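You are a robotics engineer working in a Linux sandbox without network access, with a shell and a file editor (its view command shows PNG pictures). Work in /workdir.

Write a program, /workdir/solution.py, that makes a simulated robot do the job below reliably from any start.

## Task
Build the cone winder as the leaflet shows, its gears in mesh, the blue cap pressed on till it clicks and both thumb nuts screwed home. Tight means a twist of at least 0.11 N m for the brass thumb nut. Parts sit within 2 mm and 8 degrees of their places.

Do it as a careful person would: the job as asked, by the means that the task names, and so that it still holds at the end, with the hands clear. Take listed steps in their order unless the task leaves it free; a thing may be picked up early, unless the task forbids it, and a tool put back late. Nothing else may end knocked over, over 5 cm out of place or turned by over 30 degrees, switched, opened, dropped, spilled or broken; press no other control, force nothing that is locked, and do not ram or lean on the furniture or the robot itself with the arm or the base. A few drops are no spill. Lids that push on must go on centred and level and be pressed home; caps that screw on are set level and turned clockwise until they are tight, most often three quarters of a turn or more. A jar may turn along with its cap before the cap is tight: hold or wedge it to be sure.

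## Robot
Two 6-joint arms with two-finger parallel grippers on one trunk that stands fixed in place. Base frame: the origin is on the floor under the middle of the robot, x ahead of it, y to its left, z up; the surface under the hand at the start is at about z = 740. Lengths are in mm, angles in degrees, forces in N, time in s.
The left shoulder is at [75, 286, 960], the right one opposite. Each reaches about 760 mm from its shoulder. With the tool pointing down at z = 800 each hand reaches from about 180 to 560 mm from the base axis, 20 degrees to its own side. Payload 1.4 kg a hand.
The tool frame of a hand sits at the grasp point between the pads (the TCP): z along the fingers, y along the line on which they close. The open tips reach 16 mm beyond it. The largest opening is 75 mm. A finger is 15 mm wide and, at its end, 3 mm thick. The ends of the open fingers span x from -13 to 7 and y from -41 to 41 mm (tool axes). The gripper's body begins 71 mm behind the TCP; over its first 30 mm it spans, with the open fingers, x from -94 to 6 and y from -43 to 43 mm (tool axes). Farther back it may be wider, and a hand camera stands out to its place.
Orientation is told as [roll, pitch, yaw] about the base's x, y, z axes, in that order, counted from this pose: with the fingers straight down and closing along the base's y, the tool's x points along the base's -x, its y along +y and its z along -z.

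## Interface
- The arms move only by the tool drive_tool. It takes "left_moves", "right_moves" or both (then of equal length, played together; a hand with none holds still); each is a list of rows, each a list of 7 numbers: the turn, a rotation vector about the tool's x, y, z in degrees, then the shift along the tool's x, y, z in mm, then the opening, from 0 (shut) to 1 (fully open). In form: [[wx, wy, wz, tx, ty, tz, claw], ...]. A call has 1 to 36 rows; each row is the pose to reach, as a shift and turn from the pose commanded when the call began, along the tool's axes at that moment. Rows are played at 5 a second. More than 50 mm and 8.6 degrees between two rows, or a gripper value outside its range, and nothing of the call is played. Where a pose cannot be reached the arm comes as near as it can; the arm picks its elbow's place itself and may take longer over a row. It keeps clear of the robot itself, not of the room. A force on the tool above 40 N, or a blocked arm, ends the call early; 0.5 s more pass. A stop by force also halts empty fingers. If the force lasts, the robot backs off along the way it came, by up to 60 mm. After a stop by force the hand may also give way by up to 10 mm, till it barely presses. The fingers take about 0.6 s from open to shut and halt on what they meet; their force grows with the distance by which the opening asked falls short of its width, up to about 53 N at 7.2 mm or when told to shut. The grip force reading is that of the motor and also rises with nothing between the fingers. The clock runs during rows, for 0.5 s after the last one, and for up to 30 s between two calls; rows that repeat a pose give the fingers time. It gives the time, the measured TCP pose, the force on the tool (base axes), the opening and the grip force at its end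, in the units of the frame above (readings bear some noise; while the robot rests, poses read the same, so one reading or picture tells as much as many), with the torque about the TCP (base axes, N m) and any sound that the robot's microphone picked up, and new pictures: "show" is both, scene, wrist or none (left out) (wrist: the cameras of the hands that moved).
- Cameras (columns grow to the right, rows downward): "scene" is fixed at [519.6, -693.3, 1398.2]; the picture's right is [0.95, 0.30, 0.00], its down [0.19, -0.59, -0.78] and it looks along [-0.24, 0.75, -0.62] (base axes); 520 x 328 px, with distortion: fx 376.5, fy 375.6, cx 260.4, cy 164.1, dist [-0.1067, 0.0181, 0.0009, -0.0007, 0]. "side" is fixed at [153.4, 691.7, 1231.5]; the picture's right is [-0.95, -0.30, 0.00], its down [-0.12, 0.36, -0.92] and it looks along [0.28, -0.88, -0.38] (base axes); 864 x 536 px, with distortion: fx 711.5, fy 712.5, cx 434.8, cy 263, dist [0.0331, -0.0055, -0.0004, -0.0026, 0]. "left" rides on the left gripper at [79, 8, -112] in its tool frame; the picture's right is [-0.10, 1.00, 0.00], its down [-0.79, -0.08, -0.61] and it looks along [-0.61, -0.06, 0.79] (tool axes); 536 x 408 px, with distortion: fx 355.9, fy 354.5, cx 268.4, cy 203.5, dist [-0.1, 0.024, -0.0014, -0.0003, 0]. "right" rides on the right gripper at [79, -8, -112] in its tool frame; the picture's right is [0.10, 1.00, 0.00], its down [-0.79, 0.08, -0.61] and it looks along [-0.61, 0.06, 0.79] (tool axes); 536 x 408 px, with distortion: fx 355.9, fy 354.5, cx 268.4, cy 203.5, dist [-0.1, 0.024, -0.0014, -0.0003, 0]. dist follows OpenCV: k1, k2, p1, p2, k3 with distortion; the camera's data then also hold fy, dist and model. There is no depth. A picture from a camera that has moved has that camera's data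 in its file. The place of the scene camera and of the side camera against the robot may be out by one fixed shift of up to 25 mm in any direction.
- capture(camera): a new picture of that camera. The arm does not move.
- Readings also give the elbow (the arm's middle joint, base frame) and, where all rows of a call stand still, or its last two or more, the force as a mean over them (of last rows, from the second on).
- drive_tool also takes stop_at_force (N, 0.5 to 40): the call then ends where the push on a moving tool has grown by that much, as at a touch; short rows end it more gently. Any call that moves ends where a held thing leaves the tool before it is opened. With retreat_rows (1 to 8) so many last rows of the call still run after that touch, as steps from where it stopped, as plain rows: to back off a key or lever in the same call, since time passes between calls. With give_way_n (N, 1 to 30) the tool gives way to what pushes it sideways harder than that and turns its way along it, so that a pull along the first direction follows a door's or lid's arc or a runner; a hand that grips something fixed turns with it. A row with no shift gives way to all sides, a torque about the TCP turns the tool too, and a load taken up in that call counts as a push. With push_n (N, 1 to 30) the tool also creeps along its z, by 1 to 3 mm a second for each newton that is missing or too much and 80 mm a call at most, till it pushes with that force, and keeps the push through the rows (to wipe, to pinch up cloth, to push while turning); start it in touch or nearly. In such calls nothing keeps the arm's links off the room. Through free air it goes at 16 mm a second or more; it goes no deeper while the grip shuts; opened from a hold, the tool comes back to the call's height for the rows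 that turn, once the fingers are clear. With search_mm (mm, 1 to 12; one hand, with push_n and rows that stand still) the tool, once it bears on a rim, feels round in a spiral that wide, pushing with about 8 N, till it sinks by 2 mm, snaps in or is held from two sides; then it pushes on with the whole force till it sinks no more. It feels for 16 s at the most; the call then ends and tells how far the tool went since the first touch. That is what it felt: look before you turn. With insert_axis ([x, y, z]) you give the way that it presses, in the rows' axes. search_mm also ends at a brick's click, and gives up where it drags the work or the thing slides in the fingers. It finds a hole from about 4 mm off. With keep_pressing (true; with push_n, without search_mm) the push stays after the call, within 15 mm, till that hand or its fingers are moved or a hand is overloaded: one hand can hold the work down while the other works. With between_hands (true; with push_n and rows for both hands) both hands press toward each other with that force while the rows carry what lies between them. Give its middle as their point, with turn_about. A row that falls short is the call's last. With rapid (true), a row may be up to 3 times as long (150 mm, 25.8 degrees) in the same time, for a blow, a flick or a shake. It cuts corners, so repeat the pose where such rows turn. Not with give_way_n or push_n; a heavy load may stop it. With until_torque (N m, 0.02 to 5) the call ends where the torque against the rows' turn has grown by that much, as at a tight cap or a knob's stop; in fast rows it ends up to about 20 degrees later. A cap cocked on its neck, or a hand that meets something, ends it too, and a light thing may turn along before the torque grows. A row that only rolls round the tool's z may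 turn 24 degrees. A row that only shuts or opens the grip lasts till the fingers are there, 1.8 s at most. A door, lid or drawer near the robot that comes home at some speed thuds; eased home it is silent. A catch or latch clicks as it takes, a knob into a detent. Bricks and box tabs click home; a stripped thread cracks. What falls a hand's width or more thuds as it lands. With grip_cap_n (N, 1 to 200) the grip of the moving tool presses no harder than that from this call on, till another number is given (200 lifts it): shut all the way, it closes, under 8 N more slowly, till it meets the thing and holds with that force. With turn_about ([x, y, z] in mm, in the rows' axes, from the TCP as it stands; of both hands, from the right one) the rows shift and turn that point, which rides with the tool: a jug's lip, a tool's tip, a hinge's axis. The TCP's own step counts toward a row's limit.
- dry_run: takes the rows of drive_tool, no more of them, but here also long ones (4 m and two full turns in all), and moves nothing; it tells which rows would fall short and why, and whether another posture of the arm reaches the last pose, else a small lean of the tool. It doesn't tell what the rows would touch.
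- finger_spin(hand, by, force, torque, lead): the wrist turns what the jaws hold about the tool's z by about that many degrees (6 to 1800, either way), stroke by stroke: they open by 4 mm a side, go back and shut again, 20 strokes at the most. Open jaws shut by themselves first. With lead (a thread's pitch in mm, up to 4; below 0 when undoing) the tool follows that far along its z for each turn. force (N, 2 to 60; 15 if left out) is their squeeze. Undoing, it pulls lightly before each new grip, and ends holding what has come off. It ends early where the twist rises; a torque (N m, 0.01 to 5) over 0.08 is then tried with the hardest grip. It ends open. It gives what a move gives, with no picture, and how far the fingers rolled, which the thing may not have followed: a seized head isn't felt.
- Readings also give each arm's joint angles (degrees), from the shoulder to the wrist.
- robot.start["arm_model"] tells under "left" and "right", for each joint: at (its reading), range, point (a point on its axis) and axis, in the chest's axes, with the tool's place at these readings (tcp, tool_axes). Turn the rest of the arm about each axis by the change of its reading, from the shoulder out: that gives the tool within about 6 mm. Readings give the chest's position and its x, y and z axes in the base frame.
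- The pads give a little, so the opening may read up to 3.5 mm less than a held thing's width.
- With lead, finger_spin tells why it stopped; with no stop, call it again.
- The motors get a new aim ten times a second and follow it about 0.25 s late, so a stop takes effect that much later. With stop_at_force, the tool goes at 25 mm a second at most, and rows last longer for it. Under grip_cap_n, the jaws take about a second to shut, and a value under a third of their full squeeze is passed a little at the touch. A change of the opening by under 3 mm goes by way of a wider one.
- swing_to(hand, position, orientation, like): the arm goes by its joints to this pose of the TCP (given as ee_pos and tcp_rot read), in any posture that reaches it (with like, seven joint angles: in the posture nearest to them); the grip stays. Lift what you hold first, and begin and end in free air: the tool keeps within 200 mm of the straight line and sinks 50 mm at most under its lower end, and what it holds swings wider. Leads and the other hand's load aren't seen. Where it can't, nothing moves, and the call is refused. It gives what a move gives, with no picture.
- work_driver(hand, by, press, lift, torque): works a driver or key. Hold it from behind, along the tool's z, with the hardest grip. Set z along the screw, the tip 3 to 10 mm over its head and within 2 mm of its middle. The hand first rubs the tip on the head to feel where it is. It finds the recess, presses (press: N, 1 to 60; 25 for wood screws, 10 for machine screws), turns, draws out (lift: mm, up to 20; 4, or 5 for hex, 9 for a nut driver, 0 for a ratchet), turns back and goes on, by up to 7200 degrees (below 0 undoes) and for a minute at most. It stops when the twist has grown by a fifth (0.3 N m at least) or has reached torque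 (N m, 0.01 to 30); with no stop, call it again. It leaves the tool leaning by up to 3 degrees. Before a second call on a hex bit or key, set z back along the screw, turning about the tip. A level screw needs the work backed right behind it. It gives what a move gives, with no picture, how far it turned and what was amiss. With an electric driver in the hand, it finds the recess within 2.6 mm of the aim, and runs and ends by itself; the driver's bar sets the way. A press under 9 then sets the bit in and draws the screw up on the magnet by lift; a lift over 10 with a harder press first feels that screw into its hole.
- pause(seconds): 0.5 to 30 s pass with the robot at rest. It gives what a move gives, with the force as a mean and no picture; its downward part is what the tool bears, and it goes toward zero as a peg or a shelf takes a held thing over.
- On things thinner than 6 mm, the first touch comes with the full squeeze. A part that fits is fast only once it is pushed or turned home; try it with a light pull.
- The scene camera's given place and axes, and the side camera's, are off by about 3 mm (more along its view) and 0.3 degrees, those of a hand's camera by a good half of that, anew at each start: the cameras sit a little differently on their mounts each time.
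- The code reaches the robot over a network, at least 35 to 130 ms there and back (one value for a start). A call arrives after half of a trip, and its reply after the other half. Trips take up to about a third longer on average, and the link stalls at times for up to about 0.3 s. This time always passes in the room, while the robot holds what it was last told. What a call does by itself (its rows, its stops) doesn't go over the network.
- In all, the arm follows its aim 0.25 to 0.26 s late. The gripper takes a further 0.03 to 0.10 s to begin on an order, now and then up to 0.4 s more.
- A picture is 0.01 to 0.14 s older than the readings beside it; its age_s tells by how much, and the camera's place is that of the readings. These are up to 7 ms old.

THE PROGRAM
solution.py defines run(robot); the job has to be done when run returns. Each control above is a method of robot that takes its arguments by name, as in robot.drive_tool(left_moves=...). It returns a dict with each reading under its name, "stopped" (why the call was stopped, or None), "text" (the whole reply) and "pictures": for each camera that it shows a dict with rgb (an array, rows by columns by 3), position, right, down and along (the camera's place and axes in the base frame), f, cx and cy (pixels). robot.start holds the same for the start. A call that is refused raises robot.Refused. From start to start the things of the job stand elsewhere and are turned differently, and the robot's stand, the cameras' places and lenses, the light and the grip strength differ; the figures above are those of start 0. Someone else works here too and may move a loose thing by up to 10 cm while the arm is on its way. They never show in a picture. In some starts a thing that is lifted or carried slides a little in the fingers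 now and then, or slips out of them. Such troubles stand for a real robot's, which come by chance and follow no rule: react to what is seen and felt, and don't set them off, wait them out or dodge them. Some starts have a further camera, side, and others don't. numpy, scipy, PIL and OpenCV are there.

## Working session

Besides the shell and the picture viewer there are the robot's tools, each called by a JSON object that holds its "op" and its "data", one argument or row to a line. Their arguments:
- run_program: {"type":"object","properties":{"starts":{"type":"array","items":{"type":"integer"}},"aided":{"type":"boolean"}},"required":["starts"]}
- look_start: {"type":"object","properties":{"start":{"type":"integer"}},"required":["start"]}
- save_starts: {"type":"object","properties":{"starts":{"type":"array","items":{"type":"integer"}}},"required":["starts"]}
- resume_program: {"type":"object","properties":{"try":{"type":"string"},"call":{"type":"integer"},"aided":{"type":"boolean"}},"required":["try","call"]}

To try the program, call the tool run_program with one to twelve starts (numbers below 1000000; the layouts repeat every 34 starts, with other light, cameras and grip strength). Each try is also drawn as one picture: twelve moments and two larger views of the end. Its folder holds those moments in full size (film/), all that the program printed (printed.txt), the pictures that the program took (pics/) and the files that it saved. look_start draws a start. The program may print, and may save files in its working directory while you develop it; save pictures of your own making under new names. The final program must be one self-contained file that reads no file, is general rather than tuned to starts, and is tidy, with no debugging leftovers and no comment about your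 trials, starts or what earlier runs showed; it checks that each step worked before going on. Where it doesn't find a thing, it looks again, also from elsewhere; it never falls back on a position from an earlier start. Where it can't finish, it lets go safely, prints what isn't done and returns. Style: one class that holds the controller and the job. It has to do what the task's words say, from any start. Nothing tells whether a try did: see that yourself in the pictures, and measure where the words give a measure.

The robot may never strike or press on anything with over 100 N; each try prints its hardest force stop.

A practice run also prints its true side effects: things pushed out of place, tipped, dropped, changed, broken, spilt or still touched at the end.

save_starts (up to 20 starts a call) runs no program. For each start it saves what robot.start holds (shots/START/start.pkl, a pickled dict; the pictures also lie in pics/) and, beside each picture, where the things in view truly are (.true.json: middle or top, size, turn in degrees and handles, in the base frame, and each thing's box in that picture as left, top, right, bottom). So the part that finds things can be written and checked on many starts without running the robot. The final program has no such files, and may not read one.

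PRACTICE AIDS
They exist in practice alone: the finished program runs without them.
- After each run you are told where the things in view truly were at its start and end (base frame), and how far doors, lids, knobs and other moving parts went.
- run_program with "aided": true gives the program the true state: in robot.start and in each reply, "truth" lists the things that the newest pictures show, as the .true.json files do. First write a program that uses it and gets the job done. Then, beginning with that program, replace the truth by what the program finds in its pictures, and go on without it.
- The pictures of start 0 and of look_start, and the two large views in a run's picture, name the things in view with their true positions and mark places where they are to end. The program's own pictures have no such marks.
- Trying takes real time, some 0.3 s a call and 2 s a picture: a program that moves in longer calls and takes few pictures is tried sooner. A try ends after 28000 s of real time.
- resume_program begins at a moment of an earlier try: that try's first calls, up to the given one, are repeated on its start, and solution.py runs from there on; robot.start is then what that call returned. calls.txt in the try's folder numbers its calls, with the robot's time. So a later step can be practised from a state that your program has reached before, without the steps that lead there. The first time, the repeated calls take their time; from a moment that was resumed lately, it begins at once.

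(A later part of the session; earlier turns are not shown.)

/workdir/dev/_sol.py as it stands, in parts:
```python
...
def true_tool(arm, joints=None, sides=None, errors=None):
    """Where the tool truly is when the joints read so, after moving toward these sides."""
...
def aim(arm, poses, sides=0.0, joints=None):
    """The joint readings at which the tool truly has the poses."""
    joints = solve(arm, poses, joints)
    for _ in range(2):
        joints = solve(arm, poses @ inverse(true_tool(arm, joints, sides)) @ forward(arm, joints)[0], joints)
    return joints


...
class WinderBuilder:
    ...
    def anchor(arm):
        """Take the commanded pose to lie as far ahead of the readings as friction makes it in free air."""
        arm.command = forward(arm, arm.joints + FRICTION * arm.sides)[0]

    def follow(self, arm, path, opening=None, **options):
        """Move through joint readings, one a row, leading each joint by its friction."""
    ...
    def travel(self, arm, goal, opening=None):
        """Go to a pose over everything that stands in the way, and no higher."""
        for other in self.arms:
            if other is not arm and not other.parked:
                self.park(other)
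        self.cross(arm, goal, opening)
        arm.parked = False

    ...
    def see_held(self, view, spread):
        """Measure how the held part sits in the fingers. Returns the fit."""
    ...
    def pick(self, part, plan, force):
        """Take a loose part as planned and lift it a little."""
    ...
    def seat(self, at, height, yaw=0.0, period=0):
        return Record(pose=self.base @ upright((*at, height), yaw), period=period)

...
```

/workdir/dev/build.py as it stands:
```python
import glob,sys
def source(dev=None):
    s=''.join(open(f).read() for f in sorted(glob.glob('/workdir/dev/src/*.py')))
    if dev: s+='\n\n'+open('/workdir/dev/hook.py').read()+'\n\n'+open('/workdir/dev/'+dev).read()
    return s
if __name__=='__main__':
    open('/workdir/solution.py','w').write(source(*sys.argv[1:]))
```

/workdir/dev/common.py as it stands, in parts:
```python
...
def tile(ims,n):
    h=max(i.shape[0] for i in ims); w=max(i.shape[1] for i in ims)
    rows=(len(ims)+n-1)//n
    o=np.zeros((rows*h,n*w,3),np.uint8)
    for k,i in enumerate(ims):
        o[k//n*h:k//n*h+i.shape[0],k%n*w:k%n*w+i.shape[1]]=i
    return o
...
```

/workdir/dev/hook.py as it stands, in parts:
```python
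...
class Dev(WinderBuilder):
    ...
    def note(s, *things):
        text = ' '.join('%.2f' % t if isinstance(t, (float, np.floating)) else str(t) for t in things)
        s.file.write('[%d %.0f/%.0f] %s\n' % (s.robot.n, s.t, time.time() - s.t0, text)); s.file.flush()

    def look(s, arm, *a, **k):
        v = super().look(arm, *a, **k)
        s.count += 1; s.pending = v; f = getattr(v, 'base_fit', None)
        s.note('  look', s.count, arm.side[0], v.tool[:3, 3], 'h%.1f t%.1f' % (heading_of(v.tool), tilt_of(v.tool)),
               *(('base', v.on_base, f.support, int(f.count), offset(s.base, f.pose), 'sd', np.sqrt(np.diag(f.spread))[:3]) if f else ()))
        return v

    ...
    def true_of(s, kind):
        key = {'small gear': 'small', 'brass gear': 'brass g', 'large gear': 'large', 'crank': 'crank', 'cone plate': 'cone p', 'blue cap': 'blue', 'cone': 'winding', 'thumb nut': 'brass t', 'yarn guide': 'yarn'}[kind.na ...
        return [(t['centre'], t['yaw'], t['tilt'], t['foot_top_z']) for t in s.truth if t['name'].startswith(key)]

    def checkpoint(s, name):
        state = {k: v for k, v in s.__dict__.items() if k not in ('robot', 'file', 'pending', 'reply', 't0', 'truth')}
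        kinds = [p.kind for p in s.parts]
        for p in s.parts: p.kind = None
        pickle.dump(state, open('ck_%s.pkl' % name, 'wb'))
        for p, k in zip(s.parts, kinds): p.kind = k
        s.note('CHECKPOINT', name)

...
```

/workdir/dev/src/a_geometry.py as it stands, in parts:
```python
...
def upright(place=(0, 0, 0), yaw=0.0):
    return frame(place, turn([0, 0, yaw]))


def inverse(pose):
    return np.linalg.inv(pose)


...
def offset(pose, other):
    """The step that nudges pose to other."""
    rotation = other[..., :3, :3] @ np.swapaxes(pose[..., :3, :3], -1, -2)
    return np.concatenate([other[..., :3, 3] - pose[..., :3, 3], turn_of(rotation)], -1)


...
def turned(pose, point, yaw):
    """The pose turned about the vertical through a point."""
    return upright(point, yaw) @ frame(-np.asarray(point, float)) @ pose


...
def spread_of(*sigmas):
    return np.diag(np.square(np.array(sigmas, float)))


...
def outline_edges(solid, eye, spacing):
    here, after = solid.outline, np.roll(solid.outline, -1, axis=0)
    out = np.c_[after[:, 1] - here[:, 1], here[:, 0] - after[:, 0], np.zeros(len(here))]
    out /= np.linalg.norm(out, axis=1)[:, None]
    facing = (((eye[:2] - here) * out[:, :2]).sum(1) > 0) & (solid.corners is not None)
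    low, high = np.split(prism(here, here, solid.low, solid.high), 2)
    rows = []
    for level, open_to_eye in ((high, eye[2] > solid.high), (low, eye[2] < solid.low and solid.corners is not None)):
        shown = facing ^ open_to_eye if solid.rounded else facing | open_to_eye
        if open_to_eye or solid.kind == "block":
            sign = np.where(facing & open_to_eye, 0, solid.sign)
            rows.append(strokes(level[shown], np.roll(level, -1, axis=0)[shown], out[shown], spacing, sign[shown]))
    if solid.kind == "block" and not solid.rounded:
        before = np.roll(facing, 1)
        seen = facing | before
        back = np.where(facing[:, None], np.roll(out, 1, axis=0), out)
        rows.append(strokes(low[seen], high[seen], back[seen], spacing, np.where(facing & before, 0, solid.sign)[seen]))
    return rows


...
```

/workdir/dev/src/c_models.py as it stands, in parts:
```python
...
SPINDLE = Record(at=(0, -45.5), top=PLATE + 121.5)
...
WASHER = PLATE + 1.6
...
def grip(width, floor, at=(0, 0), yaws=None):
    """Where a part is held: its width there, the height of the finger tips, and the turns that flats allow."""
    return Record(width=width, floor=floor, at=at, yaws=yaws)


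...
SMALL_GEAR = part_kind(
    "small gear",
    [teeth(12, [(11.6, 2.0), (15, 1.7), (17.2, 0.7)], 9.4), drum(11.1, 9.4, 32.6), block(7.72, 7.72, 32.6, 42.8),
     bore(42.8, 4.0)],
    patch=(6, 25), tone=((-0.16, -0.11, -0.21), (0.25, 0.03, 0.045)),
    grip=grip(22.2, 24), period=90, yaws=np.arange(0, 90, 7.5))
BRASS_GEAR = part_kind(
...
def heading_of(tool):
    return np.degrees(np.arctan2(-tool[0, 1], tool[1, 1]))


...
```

```bash
cd /workdir/runs; cut -c1-330 $(ls -d 0* | tail -1)/log.txt
```

```text
[2 83/3] stair xyz [-0.5  0.3  1.4] q [ 0.16 -0.26  0.15 -0.09  0.27 -0.01] lag [ 0.13 -0.31 -0.01  0.06 -0.27  0.12]
[3 84/4] stair xyz [-1.7  1.1  1.1] q [ 0.42 -0.13 -0.04  0.29  0.6   0.31] lag [ 0.07 -0.24  0.37 -0.12 -0.4  -0.  ]
[4 85/5] stair xyz [-2.1  1.5  0.7] q [ 0.49 -0.16  0.1   0.18  0.58  0.28] lag [ 0.2  -0.01  0.44  0.19 -0.18  0.23]
[5 86/7] stair xyz [-5.3  2.1 -0.5] q [ 0.84 -0.26  0.37  0.53  0.85  0.74] lag [ 0.05  0.28  0.36  0.03 -0.25 -0.03]
[6 87/8] stair xyz [-7.9  2.4 -2.7] q [ 1.12 -0.14  0.54  0.88  1.06  0.92] lag [-0.03  0.36  0.4  -0.11 -0.26 -0.01]
[7 88/9] stair xyz [-8.4  2.4 -3.1] q [ 1.21 -0.12  0.59  0.96  1.28  1.21] lag [ 0.08  0.55  0.55  0.01 -0.28 -0.11]
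[8 89/11] stair xyz [-10.7   1.7  -4.7] q [ 1.41 -0.22  1.    1.1   1.6   1.36] lag [ 0.07  0.84  0.34  0.07 -0.4  -0.06]
[9 90/12] stair xyz [-11.9   1.4  -6. ] q [ 1.51 -0.18  1.16  1.21  1.71  1.37] lag [ 0.18  1.    0.38  0.16 -0.31  0.13]
[10 91/13] stair xyz [-12.4   1.8  -6.7] q [ 1.59 -0.09  1.16  1.27  1.73  1.4 ] lag [-0.11  0.71  0.18 -0.1  -0.54 -0.1 ]
[11 92/14] stair xyz [-11.9   1.2  -6.6] q [ 1.46 -0.12  1.19  1.21  1.63  1.36] lag [-0.18  0.55 -0.05 -0.24 -0.64 -0.25]
[12 92/15] stair xyz [-11.6   0.9  -6.1] q [ 1.35 -0.21  1.22  1.15  1.46  1.31] lag [-0.26  0.44 -0.28 -0.39 -0.66 -0.4 ]
[13 93/16] stair xyz [-11.2   1.   -5.7] q [ 1.36 -0.18  1.11  1.17  1.56  1.39] lag [-0.47  0.21 -0.37 -0.61 -0.96 -0.68]
[14 94/17] stair xyz [-8.6  1.9 -3. ] q [ 1.12 -0.22  0.7   0.92  1.05  0.87] lag [-0.43  0.05 -0.16 -0.55 -0.65 -0.36]
[15 96/19] stair xyz [-7.1  2.7 -1.7] q [ 1.07 -0.23  0.52  0.68  0.97  0.78] lag [-0.58 -0.15 -0.18 -0.51 -0.77 -0.48]
[16 97/20] stair xyz [-5.6  2.1 -1.3] q [ 0.84 -0.22  0.47  0.49  0.8   0.77] lag [-0.55 -0.35 -0.34 -0.52 -0.8  -0.66]
[17 98/22] stair xyz [-2.9  1.5  1.9] q [ 0.54 -0.46  0.29  0.15  0.57  0.28] lag [-0.45 -0.32 -0.35 -0.38 -0.77 -0.37]
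[18 99/23] stair xyz [-0.5  0.6  4.2] q [ 0.16 -0.54 -0.01  0.06  0.2   0.07] lag [-0.28 -0.44 -0.26 -0.49 -0.61 -0.36]
[19 100/24] stair xyz [1.  0.5 6.5] q [-0.04 -0.76 -0.06 -0.2  -0.08 -0.1 ] lag [-0.27 -0.41 -0.4  -0.44 -0.53 -0.39]
[20 101/25] stair xyz [2.1 0.5 7.8] q [-0.08 -0.83 -0.15 -0.35  0.02 -0.15] lag [-0.43 -0.54 -0.51 -0.48 -0.82 -0.54]
[21 102/26] stair xyz [ 4.5 -0.2 10.7] q [-0.42 -1.08 -0.25 -0.72 -0.39 -0.66] lag [-0.29 -0.49 -0.61 -0.31 -0.61 -0.23]
[22 105/31] dither 0 xyz [-0.87 -2.4   2.44] q [-0.04 -0.38 -0.01  0.52  0.42  0.09] lag [ 0.04  0.38  0.01 -0.52 -0.42 -0.09]
[23 109/36] dither 1 xyz [-0.47  2.4  -1.96] q [ 0.26  0.32 -0.06 -0.16 -0.02  0.09] lag [-0.22  0.06  0.06 -0.37 -0.4  -0.18]
[24 112/39] dither 2 xyz [ 0.93  1.8  -0.66] q [ 0.15  0.26 -0.16 -0.26  0.13  0.16] lag [-0.37 -0.2   0.22 -0.11 -0.54 -0.34]
[25 116/43] dither 0 xyz [-1.09 -0.77 -0.74] q [0.13 0.03 0.06 0.28 0.4  0.13] lag [-0.13 -0.03 -0.06 -0.28 -0.4  -0.13]
[26 121/49] dither 1 xyz [-0.39  2.33  1.36] q [ 0.26 -0.05 -0.16 -0.03  0.    0.06] lag [-0.39  0.02  0.1  -0.24 -0.4  -0.19]
[27 125/54] dither 2 xyz [-0.89 -1.57  1.16] q [-0.12 -0.2  -0.04  0.44 -0.07 -0.04] lag [-0.27  0.23  0.14 -0.69 -0.33 -0.15]
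[28 128/58] dither 0 xyz [0.43 1.14 2.8 ] q [ 0.27 -0.07 -0.39  0.19  0.55  0.14] lag [-0.27  0.07  0.39 -0.19 -0.55 -0.14]
[29 131/62] dither 1 xyz [-0.67 -0.16 -2.1 ] q [-0.01  0.15  0.16 -0.01 -0.12 -0.  ] lag [-0.26 -0.08  0.24 -0.18 -0.44 -0.14]
[30 135/67] dither 2 xyz [-1.27 -1.06 -0.6 ] q [-0.03 -0.06  0.11  0.29 -0.04 -0.01] lag [-0.23 -0.02  0.12 -0.47 -0.4  -0.13]
[31 139/73] dither 0 xyz [0.54 1.08 2.37] q [ 0.24  0.02 -0.46  0.25  0.49  0.14] lag [-0.24 -0.02  0.46 -0.25 -0.49 -0.14]
[32 143/78] dither 1 xyz [-0.76 -1.42 -0.73] q [-0.07 -0.06  0.17  0.15  0.03 -0.14] lag [-0.17  0.03  0.3  -0.41 -0.52  0.01]
[33 146/82] dither 2 xyz [-0.56  1.38 -0.23] q [ 0.21 -0.11  0.27 -0.34  0.12  0.12] lag [-0.38  0.14  0.02 -0.07 -0.63 -0.12]
[34 148/84] creep xyz [-0.27 -3.63  8.48] q [-0.41 -1.17 -0.08  0.61 -0.24 -0.37] lag [ 0.11  1.27  0.13 -0.56  0.04  0.22]
[35 150/86]   more xyz [ 0.83 -1.13  2.08] q [-0.11 -0.24 -0.02 -0.01  0.15 -0.1 ] lag [ 0.1   1.16  0.12 -0.37 -0.18  0.21]
[36 150/88]   more xyz [ 0.83 -0.53 -0.72] q [-0.07  0.19 -0.12  0.02  0.15  0.14] lag [ 0.17  0.97  0.25 -0.4  -0.18  0.07]
[37 152/89]   more xyz [ 0.63 -0.03 -2.12] q [-0.01  0.34 -0.05 -0.09  0.12  0.05] lag [ 0.18  0.82  0.3  -0.31 -0.15  0.15]
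[38 154/91] creep xyz [ 0.48 -1.5   6.08] q [-0.26 -0.75 -0.13  0.2  -0.32 -0.51] lag [-0.04  0.85  0.18 -0.15  0.12  0.36]
[39 155/93]   more xyz [-0.12 -2.5   1.08] q [-0.2  -0.15 -0.09  0.46  0.17  0.15] lag [ 0.09  0.77  0.23 -0.55 -0.14  0.06]
[40 156/94]   more xyz [ 1.38 -0.2   1.48] q [-0.06 -0.12 -0.02 -0.23  0.19  0.17] lag [ 0.15  0.89  0.25 -0.33 -0.16  0.04]
[41 157/96]   more xyz [ 1.28 -0.1   1.18] q [-0.03  0.01 -0.18 -0.04  0.24  0.24] lag [ 0.18  0.89  0.43 -0.51 -0.21 -0.03]
[42 160/99] creep xyz [ 0.48 -2.17  6.  ] q [-0.23 -0.65 -0.28  0.49  0.06 -0.08] lag [-0.07  0.75  0.33 -0.44 -0.26 -0.07]
[43 161/100]   more xyz [ 0.28 -1.97  3.6 ] q [-0.21 -0.44 -0.11  0.31  0.01 -0.09] lag [ 0.07  1.    0.36 -0.61 -0.21 -0.01]
[44 162/101]   more xyz [ 0.68 -1.07 -1.4 ] q [-0.14 -0.05  0.42 -0.48  0.03 -0.07] lag [ 0.22  1.05 -0.07 -0.13 -0.23  0.06]
[45 163/102]   more xyz [ 0.38  0.63 -2.3 ] q [ 0.03  0.18  0.27 -0.47 -0.03 -0.06] lag [ 0.18  0.87  0.09 -0.14 -0.17  0.12]
[46 166/105] creep xyz [ 0.32 -3.11  6.02] q [-0.37 -0.77 -0.15  0.49 -0.09 -0.1 ] lag [ 0.07  0.87  0.2  -0.44 -0.11 -0.05]
[47 167/106]   more xyz [-0.38 -1.61  1.42] q [-0.1  -0.23 -0.    0.28  0.08 -0.15] lag [ 0.06  0.87  0.15 -0.57 -0.22  0.07]
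[48 168/108]   more xyz [ 0.52 -0.61 -1.08] q [-0.04  0.25 -0.16  0.12  0.14 -0.06] lag [ 0.1   0.62  0.31 -0.69 -0.28  0.13]
[49 169/109]   more xyz [ 0.42 -0.51 -0.98] q [-0.02  0.24 -0.17  0.15  0.15 -0.04] lag [ 0.12  0.63  0.48 -0.84 -0.29  0.17]
```

```bash
cd /workdir/runs/008_start0; ls pics | head -30; python -c "
import cv2,numpy as np,glob
fs=sorted(glob.glob('/workdir/runs/006_start0/pics/*right*.png'))
print(len(fs),fs[:12])
ims=[]
for f in fs[6:12]:
    im=cv2.imread(f)[::-1,::-1]; ims.append(im)
cv2.imwrite('/workdir/view/t.png',np.vstack([np.hstack(ims[:3]),np.hstack(ims[3:])]))"
```

```text
045_right.json
045_right.png
054_right.json
054_right.png
056_right.json
056_right.png
061_right.json
061_right.png
063_right.json
063_right.png
070_right.json
070_right.png
072_right.json
072_right.png
078_right.json
078_right.png
080_right.json
080_right.png
085_right.json
085_right.png
087_right.json
087_right.png
092_right.json
092_right.png
094_right.json
094_right.png
28 ['/workdir/runs/006_start0/pics/000_right.png', '/workdir/runs/006_start0/pics/004_right.png', '/workdir/runs/006_start0/pics/015_right.png', '/workdir/runs/006_start0/pics/018_right.png', '/workdir/runs/006_start0/pics/020_right.png', '/workdir/runs/006_start0/pics/023_right.png', '/workdir/runs/006_start0/pics/030_right.png', '/workdir/runs/006_start0/pics/034_right.png', '/workdir/runs/006_start0/pics/036_right.png', '/workdir/runs/006_start0/pics/043_right.png', '/workdir/runs/006_start0/pics/051_right.png', '/workdir/runs/006_start0/pics/054_right.png']
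```

View /workdir/view/t.png

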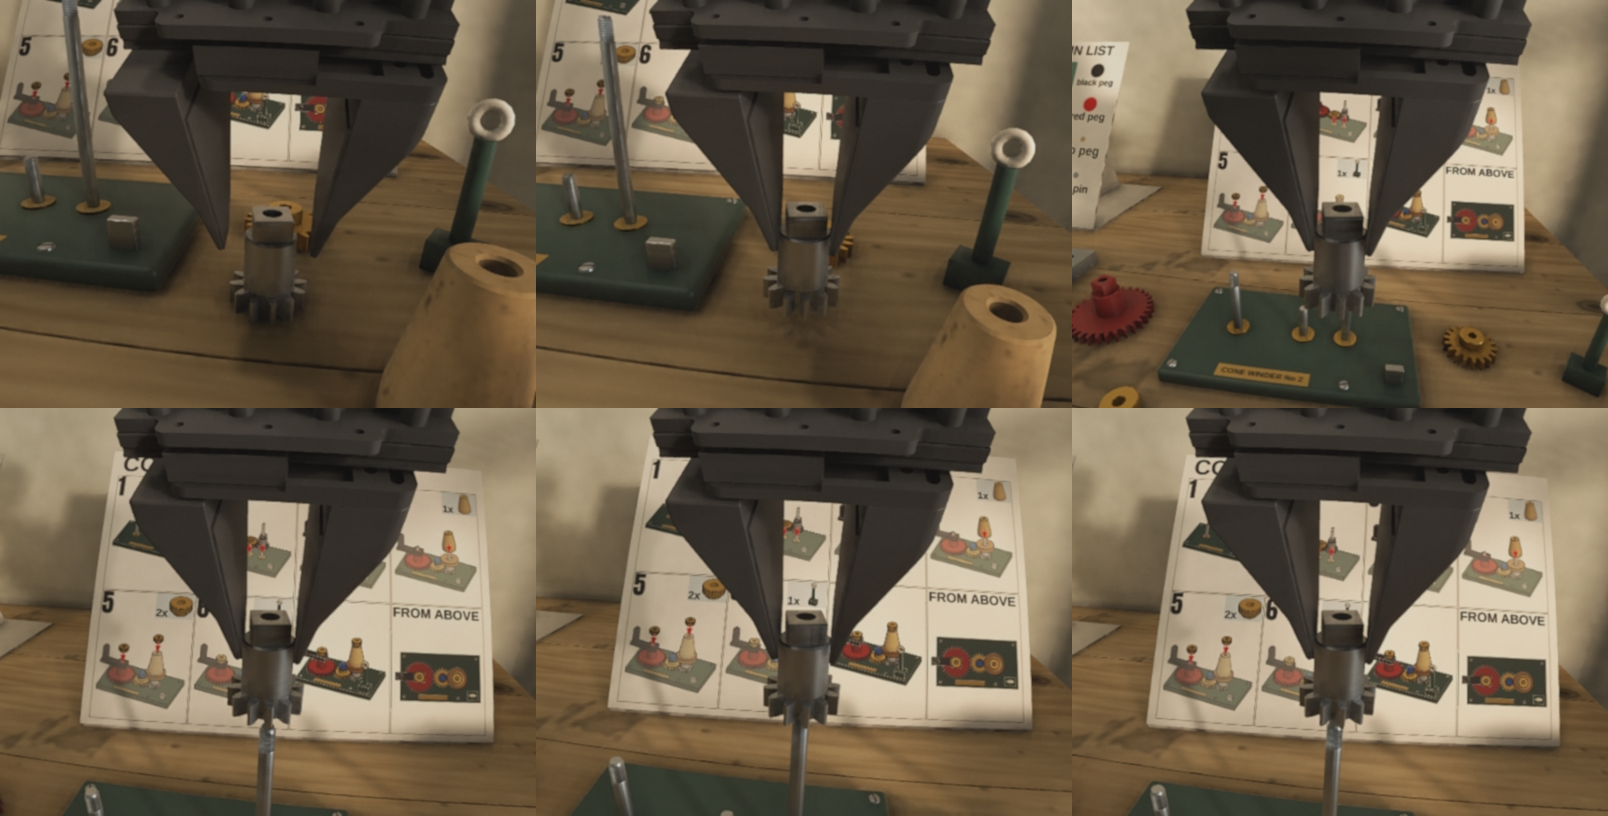

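```bash
cd /workdir/dev; python - <<'E'
s=open('src/a_geometry.py').read()
s=s.replace('''    if solid.kind == "block" and not solid.rounded:
        before = np.roll(facing, 1)
        seen = facing | before
''','''    if solid.kind == "teeth":
        facing &= np.minimum(np.hypot(*here.T), np.hypot(*after.T)) > solid.radius - 0.01
    if not solid.rounded:
        before = np.roll(facing, 1)
        seen = facing | before
''')
open('src/a_geometry.py','w').write(s)
s=open('src/c_models.py').read()
s=s.replace("grip=grip(22.2, 24)","grip=grip(22.2, 13)")
open('src/c_models.py','w').write(s)
E
cat > x4.py <<'E'
RESUME = ('006_start0', 'survey')
def experiment(w):
    part = w.part(SMALL_GEAR); seat = w.seat(SPINDLE.at, WASHER + 30)
    plan = w.plan(part, seat, SPINDLE.top - WASHER - 20); arm = plan.arm
    w.note('plan', arm.side, plan.tilt, plan.first, plan.last, plan.cost)
    w.pick(part, plan, 200)
    def tool_for(h, dx=0, dy=0):
        p = w.base @ upright((SPINDLE.at[0] + dx, SPINDLE.at[1] + dy, SPINDLE.top + h))
        t = p @ inverse(arm.held.pose)
        return turned(t, p[:3, 3], plan.last - heading_of(t))
    def foot(): return offset(w.base @ upright((*SPINDLE.at, SPINDLE.top)), true_tool(arm) @ arm.held.pose)[:5]
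    def state(tag): w.note(tag, 'foot', foot(), 'F', w.reply[arm.side + '_force'], 'gap', arm.gap)
    def see():
        v = w.look(arm); old = arm.held.pose; f = w.see_held(v, spread_of(.7, .7, .7, 1, 2, 2)); w.note('slid', f.support, offset(v.tool @ old, v.tool @ arm.held.pose), w.true_of(SMALL_GEAR))
    def path(points): w.follow(arm, aim(arm, np.array([tool_for(*p) for p in points]), arm.sides, np.tile(arm.joints, (len(points), 1))))
    w.travel(arm, tool_for(15, -110)); see()
    w.travel(arm, tool_for(12)); see()
    w.checkpoint('hover')
    for dx, dy in ((0, 0), (2.5, 0), (-2.5, 0), (0, 2.5), (0, -2.5), (-2, 2), (2, 2), (2, -2), (-2, -2), (0, 0)):
        w.note('TRIAL', dx, dy)
        path([(h, dx, dy) for h in (9, 6, 4, 3)]); w.anchor(arm); state('over')
        path([(h, dx, dy) for h in (1, -1, -3, -5, -7)]); state('down')
        for r in (2, 3.5, 5, 6.5):
            if foot()[2] < -3.5: break
            path([(-7, dx - 1.5 + (r + k / 10 * 1.5) * -np.cos(k * np.pi / 5), dy + (r + k / 10 * 1.5) * np.sin(k * np.pi / 5)) for k in range(10)]); state('  loop')
        path([(h, 0, 0) for h in (-7, -2, 3, 8, 12)]); state('up'); w.anchor(arm); see()
E
python build.py x4.py
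```

```text
(no output)
```

{"op": "resume_program", "data": {
  "try": "006_start0",
  "call": 15,
  "aided": true
}}

```text
start 0: the program ran to its end; ended at 151 s after 65 calls; force stops 0; side effects: winder pinion is still touched; picture: runs/010_start0/film.png
truly, at the start (base frame, mm): large gear wheel middle [471.0, 161.0, 763.0], turned -103.0 degrees; brass gear wheel middle [479.0, -189.0, 749.0], turned -75.0 degrees; small gear wheel middle [411.0, -185.0, 762.0], turned -79.0 degrees; crank handle middle [365.0, 159.0, 766.0], turned -115.0 degrees; cone plate middle [288.0, -140.0, 746.0], turned -59.0 degrees; winding cone middle [353.0, -243.0, 770.0], turned -81.0 degrees; yarn guide middle [451.0, -284.0, 787.0], turned -124.0 degrees; brass thumb nut middle [374.0, 85.0, 747.0], turned -90.0 degrees; brass thumb nut middle [275.0, 32.0, 747.0], turned -57.0 degrees; blue cap middle [246.0, 96.0, 747.0], turned -71.0 degrees; black peg middle [380.0, 265.0, 761.0], turned -90.0 degrees; black peg middle [420.0, 265.0, 761.0], turned -90.0 degrees; black peg middle [380.0, 305.0, 761.0], turned -90.0 degrees; black peg middle [460.0, 265.0, 761.0], turned -90.0 degrees; black peg middle [420.0, 305.0, 761.0], turned -90.0 degrees; black peg middle [380.0, 345.0, 761.0], turned -90.0 degrees
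truly, at the end (base frame, mm): large gear wheel middle [471.0, 161.0, 763.0], turned -103.0 degrees; brass gear wheel middle [479.0, -189.0, 749.0], turned -75.0 degrees; small gear wheel middle [464.0, -73.0, 902.0], turned -78.0 degrees; crank handle middle [365.0, 159.0, 766.0], turned -115.0 degrees; cone plate middle [288.0, -140.0, 746.0], turned -59.0 degrees; winding cone middle [353.0, -243.0, 770.0], turned -81.0 degrees; yarn guide middle [451.0, -284.0, 787.0], turned -124.0 degrees; brass thumb nut middle [374.0, 85.0, 747.0], turned -90.0 degrees; brass thumb nut middle [275.0, 32.0, 747.0], turned -57.0 degrees; blue cap middle [246.0, 96.0, 747.0], turned -71.0 degrees; black peg middle [380.0, 345.0, 761.0], turned -90.0 degrees; black peg middle [380.0, 305.0, 761.0], turned -90.0 degrees; black peg middle [420.0, 345.0, 761.0], turned -90.0 degrees; leaflet middle [705.0, -81.0, 873.0], turned -86.0 degrees; black peg middle [380.0, 265.0, 761.0], turned -90.0 degrees; black peg middle [420.0, 305.0, 761.0], turned -90.0 degrees
```

```bash
cd /workdir/runs; cut -c1-200 $(ls -d 0* | tail -1)/log.txt
```

```text
[0 54/1] plan right 25.00 0.00 0.00 1.46
[2 58/6]   look 7 r [ 400.4 -175.2  829. ] h0.3 t-25.0 base True 0.66 98 [-1.8  0.1 -0.   0.   0.2  0.1] sd [0.4 0.3 0.3]
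[5 62/10]   look 8 r [ 398.3 -177.9  770.2] h-0.1 t-24.8 base True 0.62 64 [ 0.1  0.2  1.   0.1 -0.2 -0. ] sd [0.5 0.4 0.2]
[5 62/10] at grip 0.60 [ 1.8  0.1 -0.2  0.1 -0.2  0.1]
[8 64/14]   look 9 r [ 393.7 -179.9  783.9] h-0.4 t-23.9 base True 0.64 73 [ 1.   0.5  1.5  0.1 -0.2 -0. ] sd [0.4 0.3 0.2]
[8 64/14] held 21.10 0.57 [ 0.7 -0.3  0.3 -0.1  0.5  0.7]
[10 67/18]   look 10 r [338.1 -64.9 911. ] h0.1 t-24.3 base True 0.79 151 [ 1.3 -0.9  0.8  0.  -0.  -0.1] sd [0.3 0.1 0.3]
[10 67/18] slid 0.57 [ 0.2  0.1 -0.2  0.1 -0.   0.1] [([351.0, -72.0, 902.0], -79.0, 1, [879.0, 924.0])]
[12 68/21]   look 11 r [452.5 -62.3 913.1] h0.1 t-24.7 base True 0.64 60 [-1.2 -0.3 -0.5  0.1  0.2  0. ] sd [0.3 0.2 0.4]
[12 68/21] slid 0.61 [ 0.2 -0.2 -0.1 -0.2  0.  -0.1] [([465.0, -70.0, 904.0], -79.0, 1, [882.0, 926.0])]
[12 68/21] CHECKPOINT hover
[12 68/21] TRIAL 0 0
[13 70/23] over foot [-0.4  0.  -3.4 -0.8  0.6] F [0.6, 0.9, -1.2] gap 21.20
[14 72/26] down foot [-0.3 -0.1 -8.6  0.1 -0.1] F [2.0, 1.8, -1.1] gap 21.20
[15 73/28] up foot [-2.4 -2.6 10.4 -0.2  0.6] F [0.7, 0.5, -2.6] gap 21.20
[16 73/29]   look 12 r [449.7 -66.6 914. ] h0.1 t-24.7 base True 0.65 63 [ 0.1 -0.   0.2  0.1  0.  -0. ] sd [0.2 0.1 0.3]
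[16 73/29] slid 0.62 [ 0. -0. -0. -0.  0.  0.] [([462.0, -74.0, 905.0], -79.0, 0, [883.0, 927.0])]
[16 73/29] TRIAL 2.50 0
[17 75/31] over foot [ 3.5  2.2  7.   0.5 -0.4] F [0.2, 0.4, -0.5] gap 21.20
[18 77/33] down foot [ 0.1  0.1 -6.2  0.2  0.1] F [0.5, 0.5, -0.8] gap 21.20
[19 78/35] up foot [-1.9 -1.9  7.9  0.   0.5] F [1.5, 1.7, -1.8] gap 21.20
[20 78/36]   look 13 r [450.6 -66.2 911.5] h-0.0 t-24.9 base True 0.63 61 [-0.3  0.2 -0.   0.1  0.   0. ] sd [0.2 0.1 0.3]
[20 78/36] slid 0.62 [ 0.   0.  -0.  -0.   0.1  0.1] [([463.0, -74.0, 902.0], -79.0, 0, [881.0, 924.0])]
[20 78/36] TRIAL -2.50 0
[21 80/38] over foot [ 0.3 -2.2  3.5 -0.2 -0.2] F [0.5, -0.2, -1.4] gap 21.20
[22 81/40] down foot [-0.  -0.  -4.3 -0.1 -0.7] F [-3.4, -2.0, -1.7] gap 21.20
[23 83/42] up foot [-0.3  0.6 10.6 -0.5 -0. ] F [0.3, -0.4, -2.7] gap 21.20
[24 83/43]   look 14 r [451.5 -63.9 914.5] h-0.2 t-25.4 base True 0.64 57 [-0.3  0.6  0.1  0.   0.   0. ] sd [0.2 0.1 0.3]
[24 83/43] slid 0.61 [-0.   0.  -0.   0.   0.   0.2] [([465.0, -72.0, 905.0], -79.0, 1, [883.0, 927.0])]
[24 83/43] TRIAL 0 2.50
[25 85/45] over foot [-1.6  3.5  4.1  0.4  0.1] F [-1.2, -1.8, -1.4] gap 21.20
[26 86/47] down foot [ 1.6  3.5  1.3  0.4 -0.5] F [0.8, 0.8, 4.9] gap 21.20
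[27 89/50]   loop foot [ 3.4  3.1  1.9  0.6 -1.9] F [2.0, 1.9, 2.1] gap 21.20
[28 91/54]   loop foot [ 3.5  4.   1.8  0.8 -1.8] F [3.1, 1.8, 1.2] gap 21.20
[29 94/57]   loop foot [ 2.4  4.3  1.7  1.  -1.9] F [2.5, 1.6, 0.7] gap 21.20
[30 97/61]   loop foot [ 0.  -0.7 -1.7  0.5 -1.4] F [5.1, 3.9, 0.0] gap 21.20
[31 98/63] up foot [-0.1 -0.1 14.8 -0.3 -0.1] F [1.0, 1.6, -2.2] gap 21.20
[32 98/64]   look 15 r [451.7 -64.6 918.9] h-0.0 t-25.5 base True 0.61 50 [-0.3  0.8  0.1  0.   0.   0. ] sd [0.2 0.1 0.3]
[32 98/64] slid 0.62 [-0.  -0.   0.   0.  -0.   0.1] [([465.0, -73.0, 910.0], -78.0, 1, [888.0, 932.0])]
[32 98/64] TRIAL 0 -2.50
[33 100/66] over foot [-0.3  1.8  3.5  0.4 -0.4] F [0.6, 1.0, -0.7] gap 21.20
[34 102/68] down foot [ 0.1 -1.1 -8.3  0.3  0. ] F [1.0, 1.7, -0.3] gap 21.20
[35 103/70] up foot [-0.4 -2.4  8.2 -0.   0.9] F [0.1, 0.1, -2.4] gap 21.20
[36 103/71]   look 16 r [451.8 -65.7 912.4] h-0.2 t-24.5 base True 0.62 58 [ 0.5 -0.8  0.  -0.  -0.  -0. ] sd [0.2 0.1 0.3]
[36 103/71] slid 0.64 [-0.  -0.  -0.  -0.   0.1 -0.1] [([464.0, -73.0, 903.0], -78.0, 1, [881.0, 925.0])]
[36 103/71] TRIAL -2 2
[37 105/73] over foot [-0.   0.9  3.8  0.1 -0.5] F [1.1, 1.1, -0.5] gap 21.20
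[38 106/75] down foot [-0.2  2.8  1.3  0.1 -0.6] F [1.1, 1.5, 6.3] gap 21.20
[39 109/78]   loop foot [-0.4  3.7  1.6  0.4 -1.6] F [2.2, 0.9, 0.8] gap 21.20
[40 112/82]   loop foot [-0.2  4.   1.6  0.7 -2. ] F [1.9, 1.8, 1.5] gap 21.20
[41 114/84]   loop foot [-2.1  3.   1.6  0.8 -1.7] F [3.0, 1.4, 1.2] gap 21.20
[42 117/88]   loop foot [-1.2 -0.1  0.5  0.4 -1.9] F [4.9, 2.7, 0.0] gap 21.20
[43 118/89] up foot [-1.2 -0.2 15.  -0.6 -0.2] F [-1.7, -0.9, -2.7] gap 21.20
[44 118/90]   look 17 r [450.9 -64.4 919.3] h0.3 t-25.7 base True 0.65 54 [-0.2 -0.  -0.   0.   0.   0. ] sd [0.2 0.1 0.3]
[44 118/90] slid 0.62 [-0.   0.   0.   0.1 -0.   0.3] [([464.0, -72.0, 910.0], -78.0, 1, [888.0, 932.0])]
[44 118/90] TRIAL 2 2
[45 120/93] over foot [ 3.   4.4  4.2  0.4 -0.5] F [0.5, 1.2, 0.3] gap 21.20
[46 122/95] down foot [ 2.   3.5  0.8  0.3 -0.1] F [0.4, 1.2, 6.6] gap 21.20
[47 124/100]   loop foot [ 3.4  3.   1.6  0.7 -1.1] F [2.4, 1.6, 3.7] gap 21.20
[48 127/104]   loop foot [ 4.6  4.2  1.7  0.9 -1.9] F [3.7, 1.6, 2.3] gap 21.20
[49 130/108]   loop foot [ 4.2  4.4  1.8  1.  -1.9] F [3.7, 1.4, 2.2] gap 21.20
[50 132/112]   loop foot [ 3.3  4.1  1.7  1.3 -2.1] F [3.9, 1.6, 2.2] gap 21.20
[51 134/114] up foot [-1.9 -0.1 10.6 -0.   0.4] F [-1.1, -1.7, -3.1] gap 21.20
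[52 134/115]   look 18 r [450.1 -63.7 914.5] h-0.0 t-25.0 base True 0.66 61 [ 0.2 -0.4 -0.   0.  -0.  -0. ] sd [0.2 0.1 0.3]
[52 134/115] slid 0.61 [ 0.  -0.   0.  -0.1 -0.  -0.1] [([463.0, -71.0, 905.0], -78.0, 0, [884.0, 927.0])]
[52 134/115] TRIAL 2 -2
[53 135/117] over foot [ 2.5  2.1  7.7  0.1 -0.6] F [2.6, 1.4, -0.8] gap 21.20
[54 137/118] down foot [ 0.7 -0.8 -9.1  0.2  0.5] F [-0.1, 1.9, 0.1] gap 21.20
[55 139/121] up foot [-0.6 -2.4  7.8  0.1  1.1] F [4.2, 2.9, 0.2] gap 21.20
[56 139/122]   look 19 r [451.8 -65.4 912.4] h-0.1 t-24.5 base True 0.61 57 [ 0.8 -0.6  0.3 -0.  -0.1 -0. ] sd [0.2 0.1 0.3]
[56 139/123] slid 0.65 [-0.  -0.  -0.  -0.   0.2  0.1] [([464.0, -73.0, 903.0], -78.0, 1, [881.0, 925.0])]
[56 139/123] TRIAL -2 -2
[57 140/125] over foot [-0.6 -3.   1.6  0.  -0.4] F [2.0, 0.4, -0.3] gap 21.20
[58 142/127] down foot [ 0.7 -0.9  0.7  0.2 -0.8] F [-0.1, 1.0, 1.1] gap 21.20
[59 145/129]   loop foot [-0.5 -0.3 -6.1  0.3 -1. ] F [4.7, 2.6, -0.7] gap 21.20
[60 146/132] up foot [-0.9  0.1 15.4  0.  -0.1] F [-0.3, -1.0, -3.9] gap 21.20
[61 146/133]   look 20 r [451.5 -64.3 919.8] h0.1 t-25.7 base True 0.64 51 [-0.3  0.2 -0.1  0.   0.   0. ] sd [0.2 0.1 0.3]
[61 146/133] slid 0.62 [-0.   0.   0.   0.  -0.   0.1] [([464.0, -72.0, 911.0], -78.0, 1, [889.0, 933.0])]
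[61 146/133] TRIAL 0 0
[62 148/135] over foot [ 0.6  0.6  3.1 -0.   0. ] F [-0.4, 0.1, 0.2] gap 21.20
[63 150/137] down foot [-0.1  0.1 -8.2 -0.1 -0.2] F [0.5, -0.1, -1.6] gap 21.20
[64 151/139] up foot [-1.5 -0.4  7.3 -0.3  0.4] F [0.9, 0.3, -2.5] gap 21.20
[65 151/140]   look 21 r [451.  -64.8 911.2] h-0.0 t-25.2 base True 0.63 59 [-0.2  0.4  0.1  0.   0.   0. ] sd [0.2 0.1 0.3]
[65 151/140] slid 0.63 [ 0.  -0.   0.  -0.  -0.  -0.1] [([464.0, -73.0, 902.0], -78.0, 0, [880.0, 924.0])]
```

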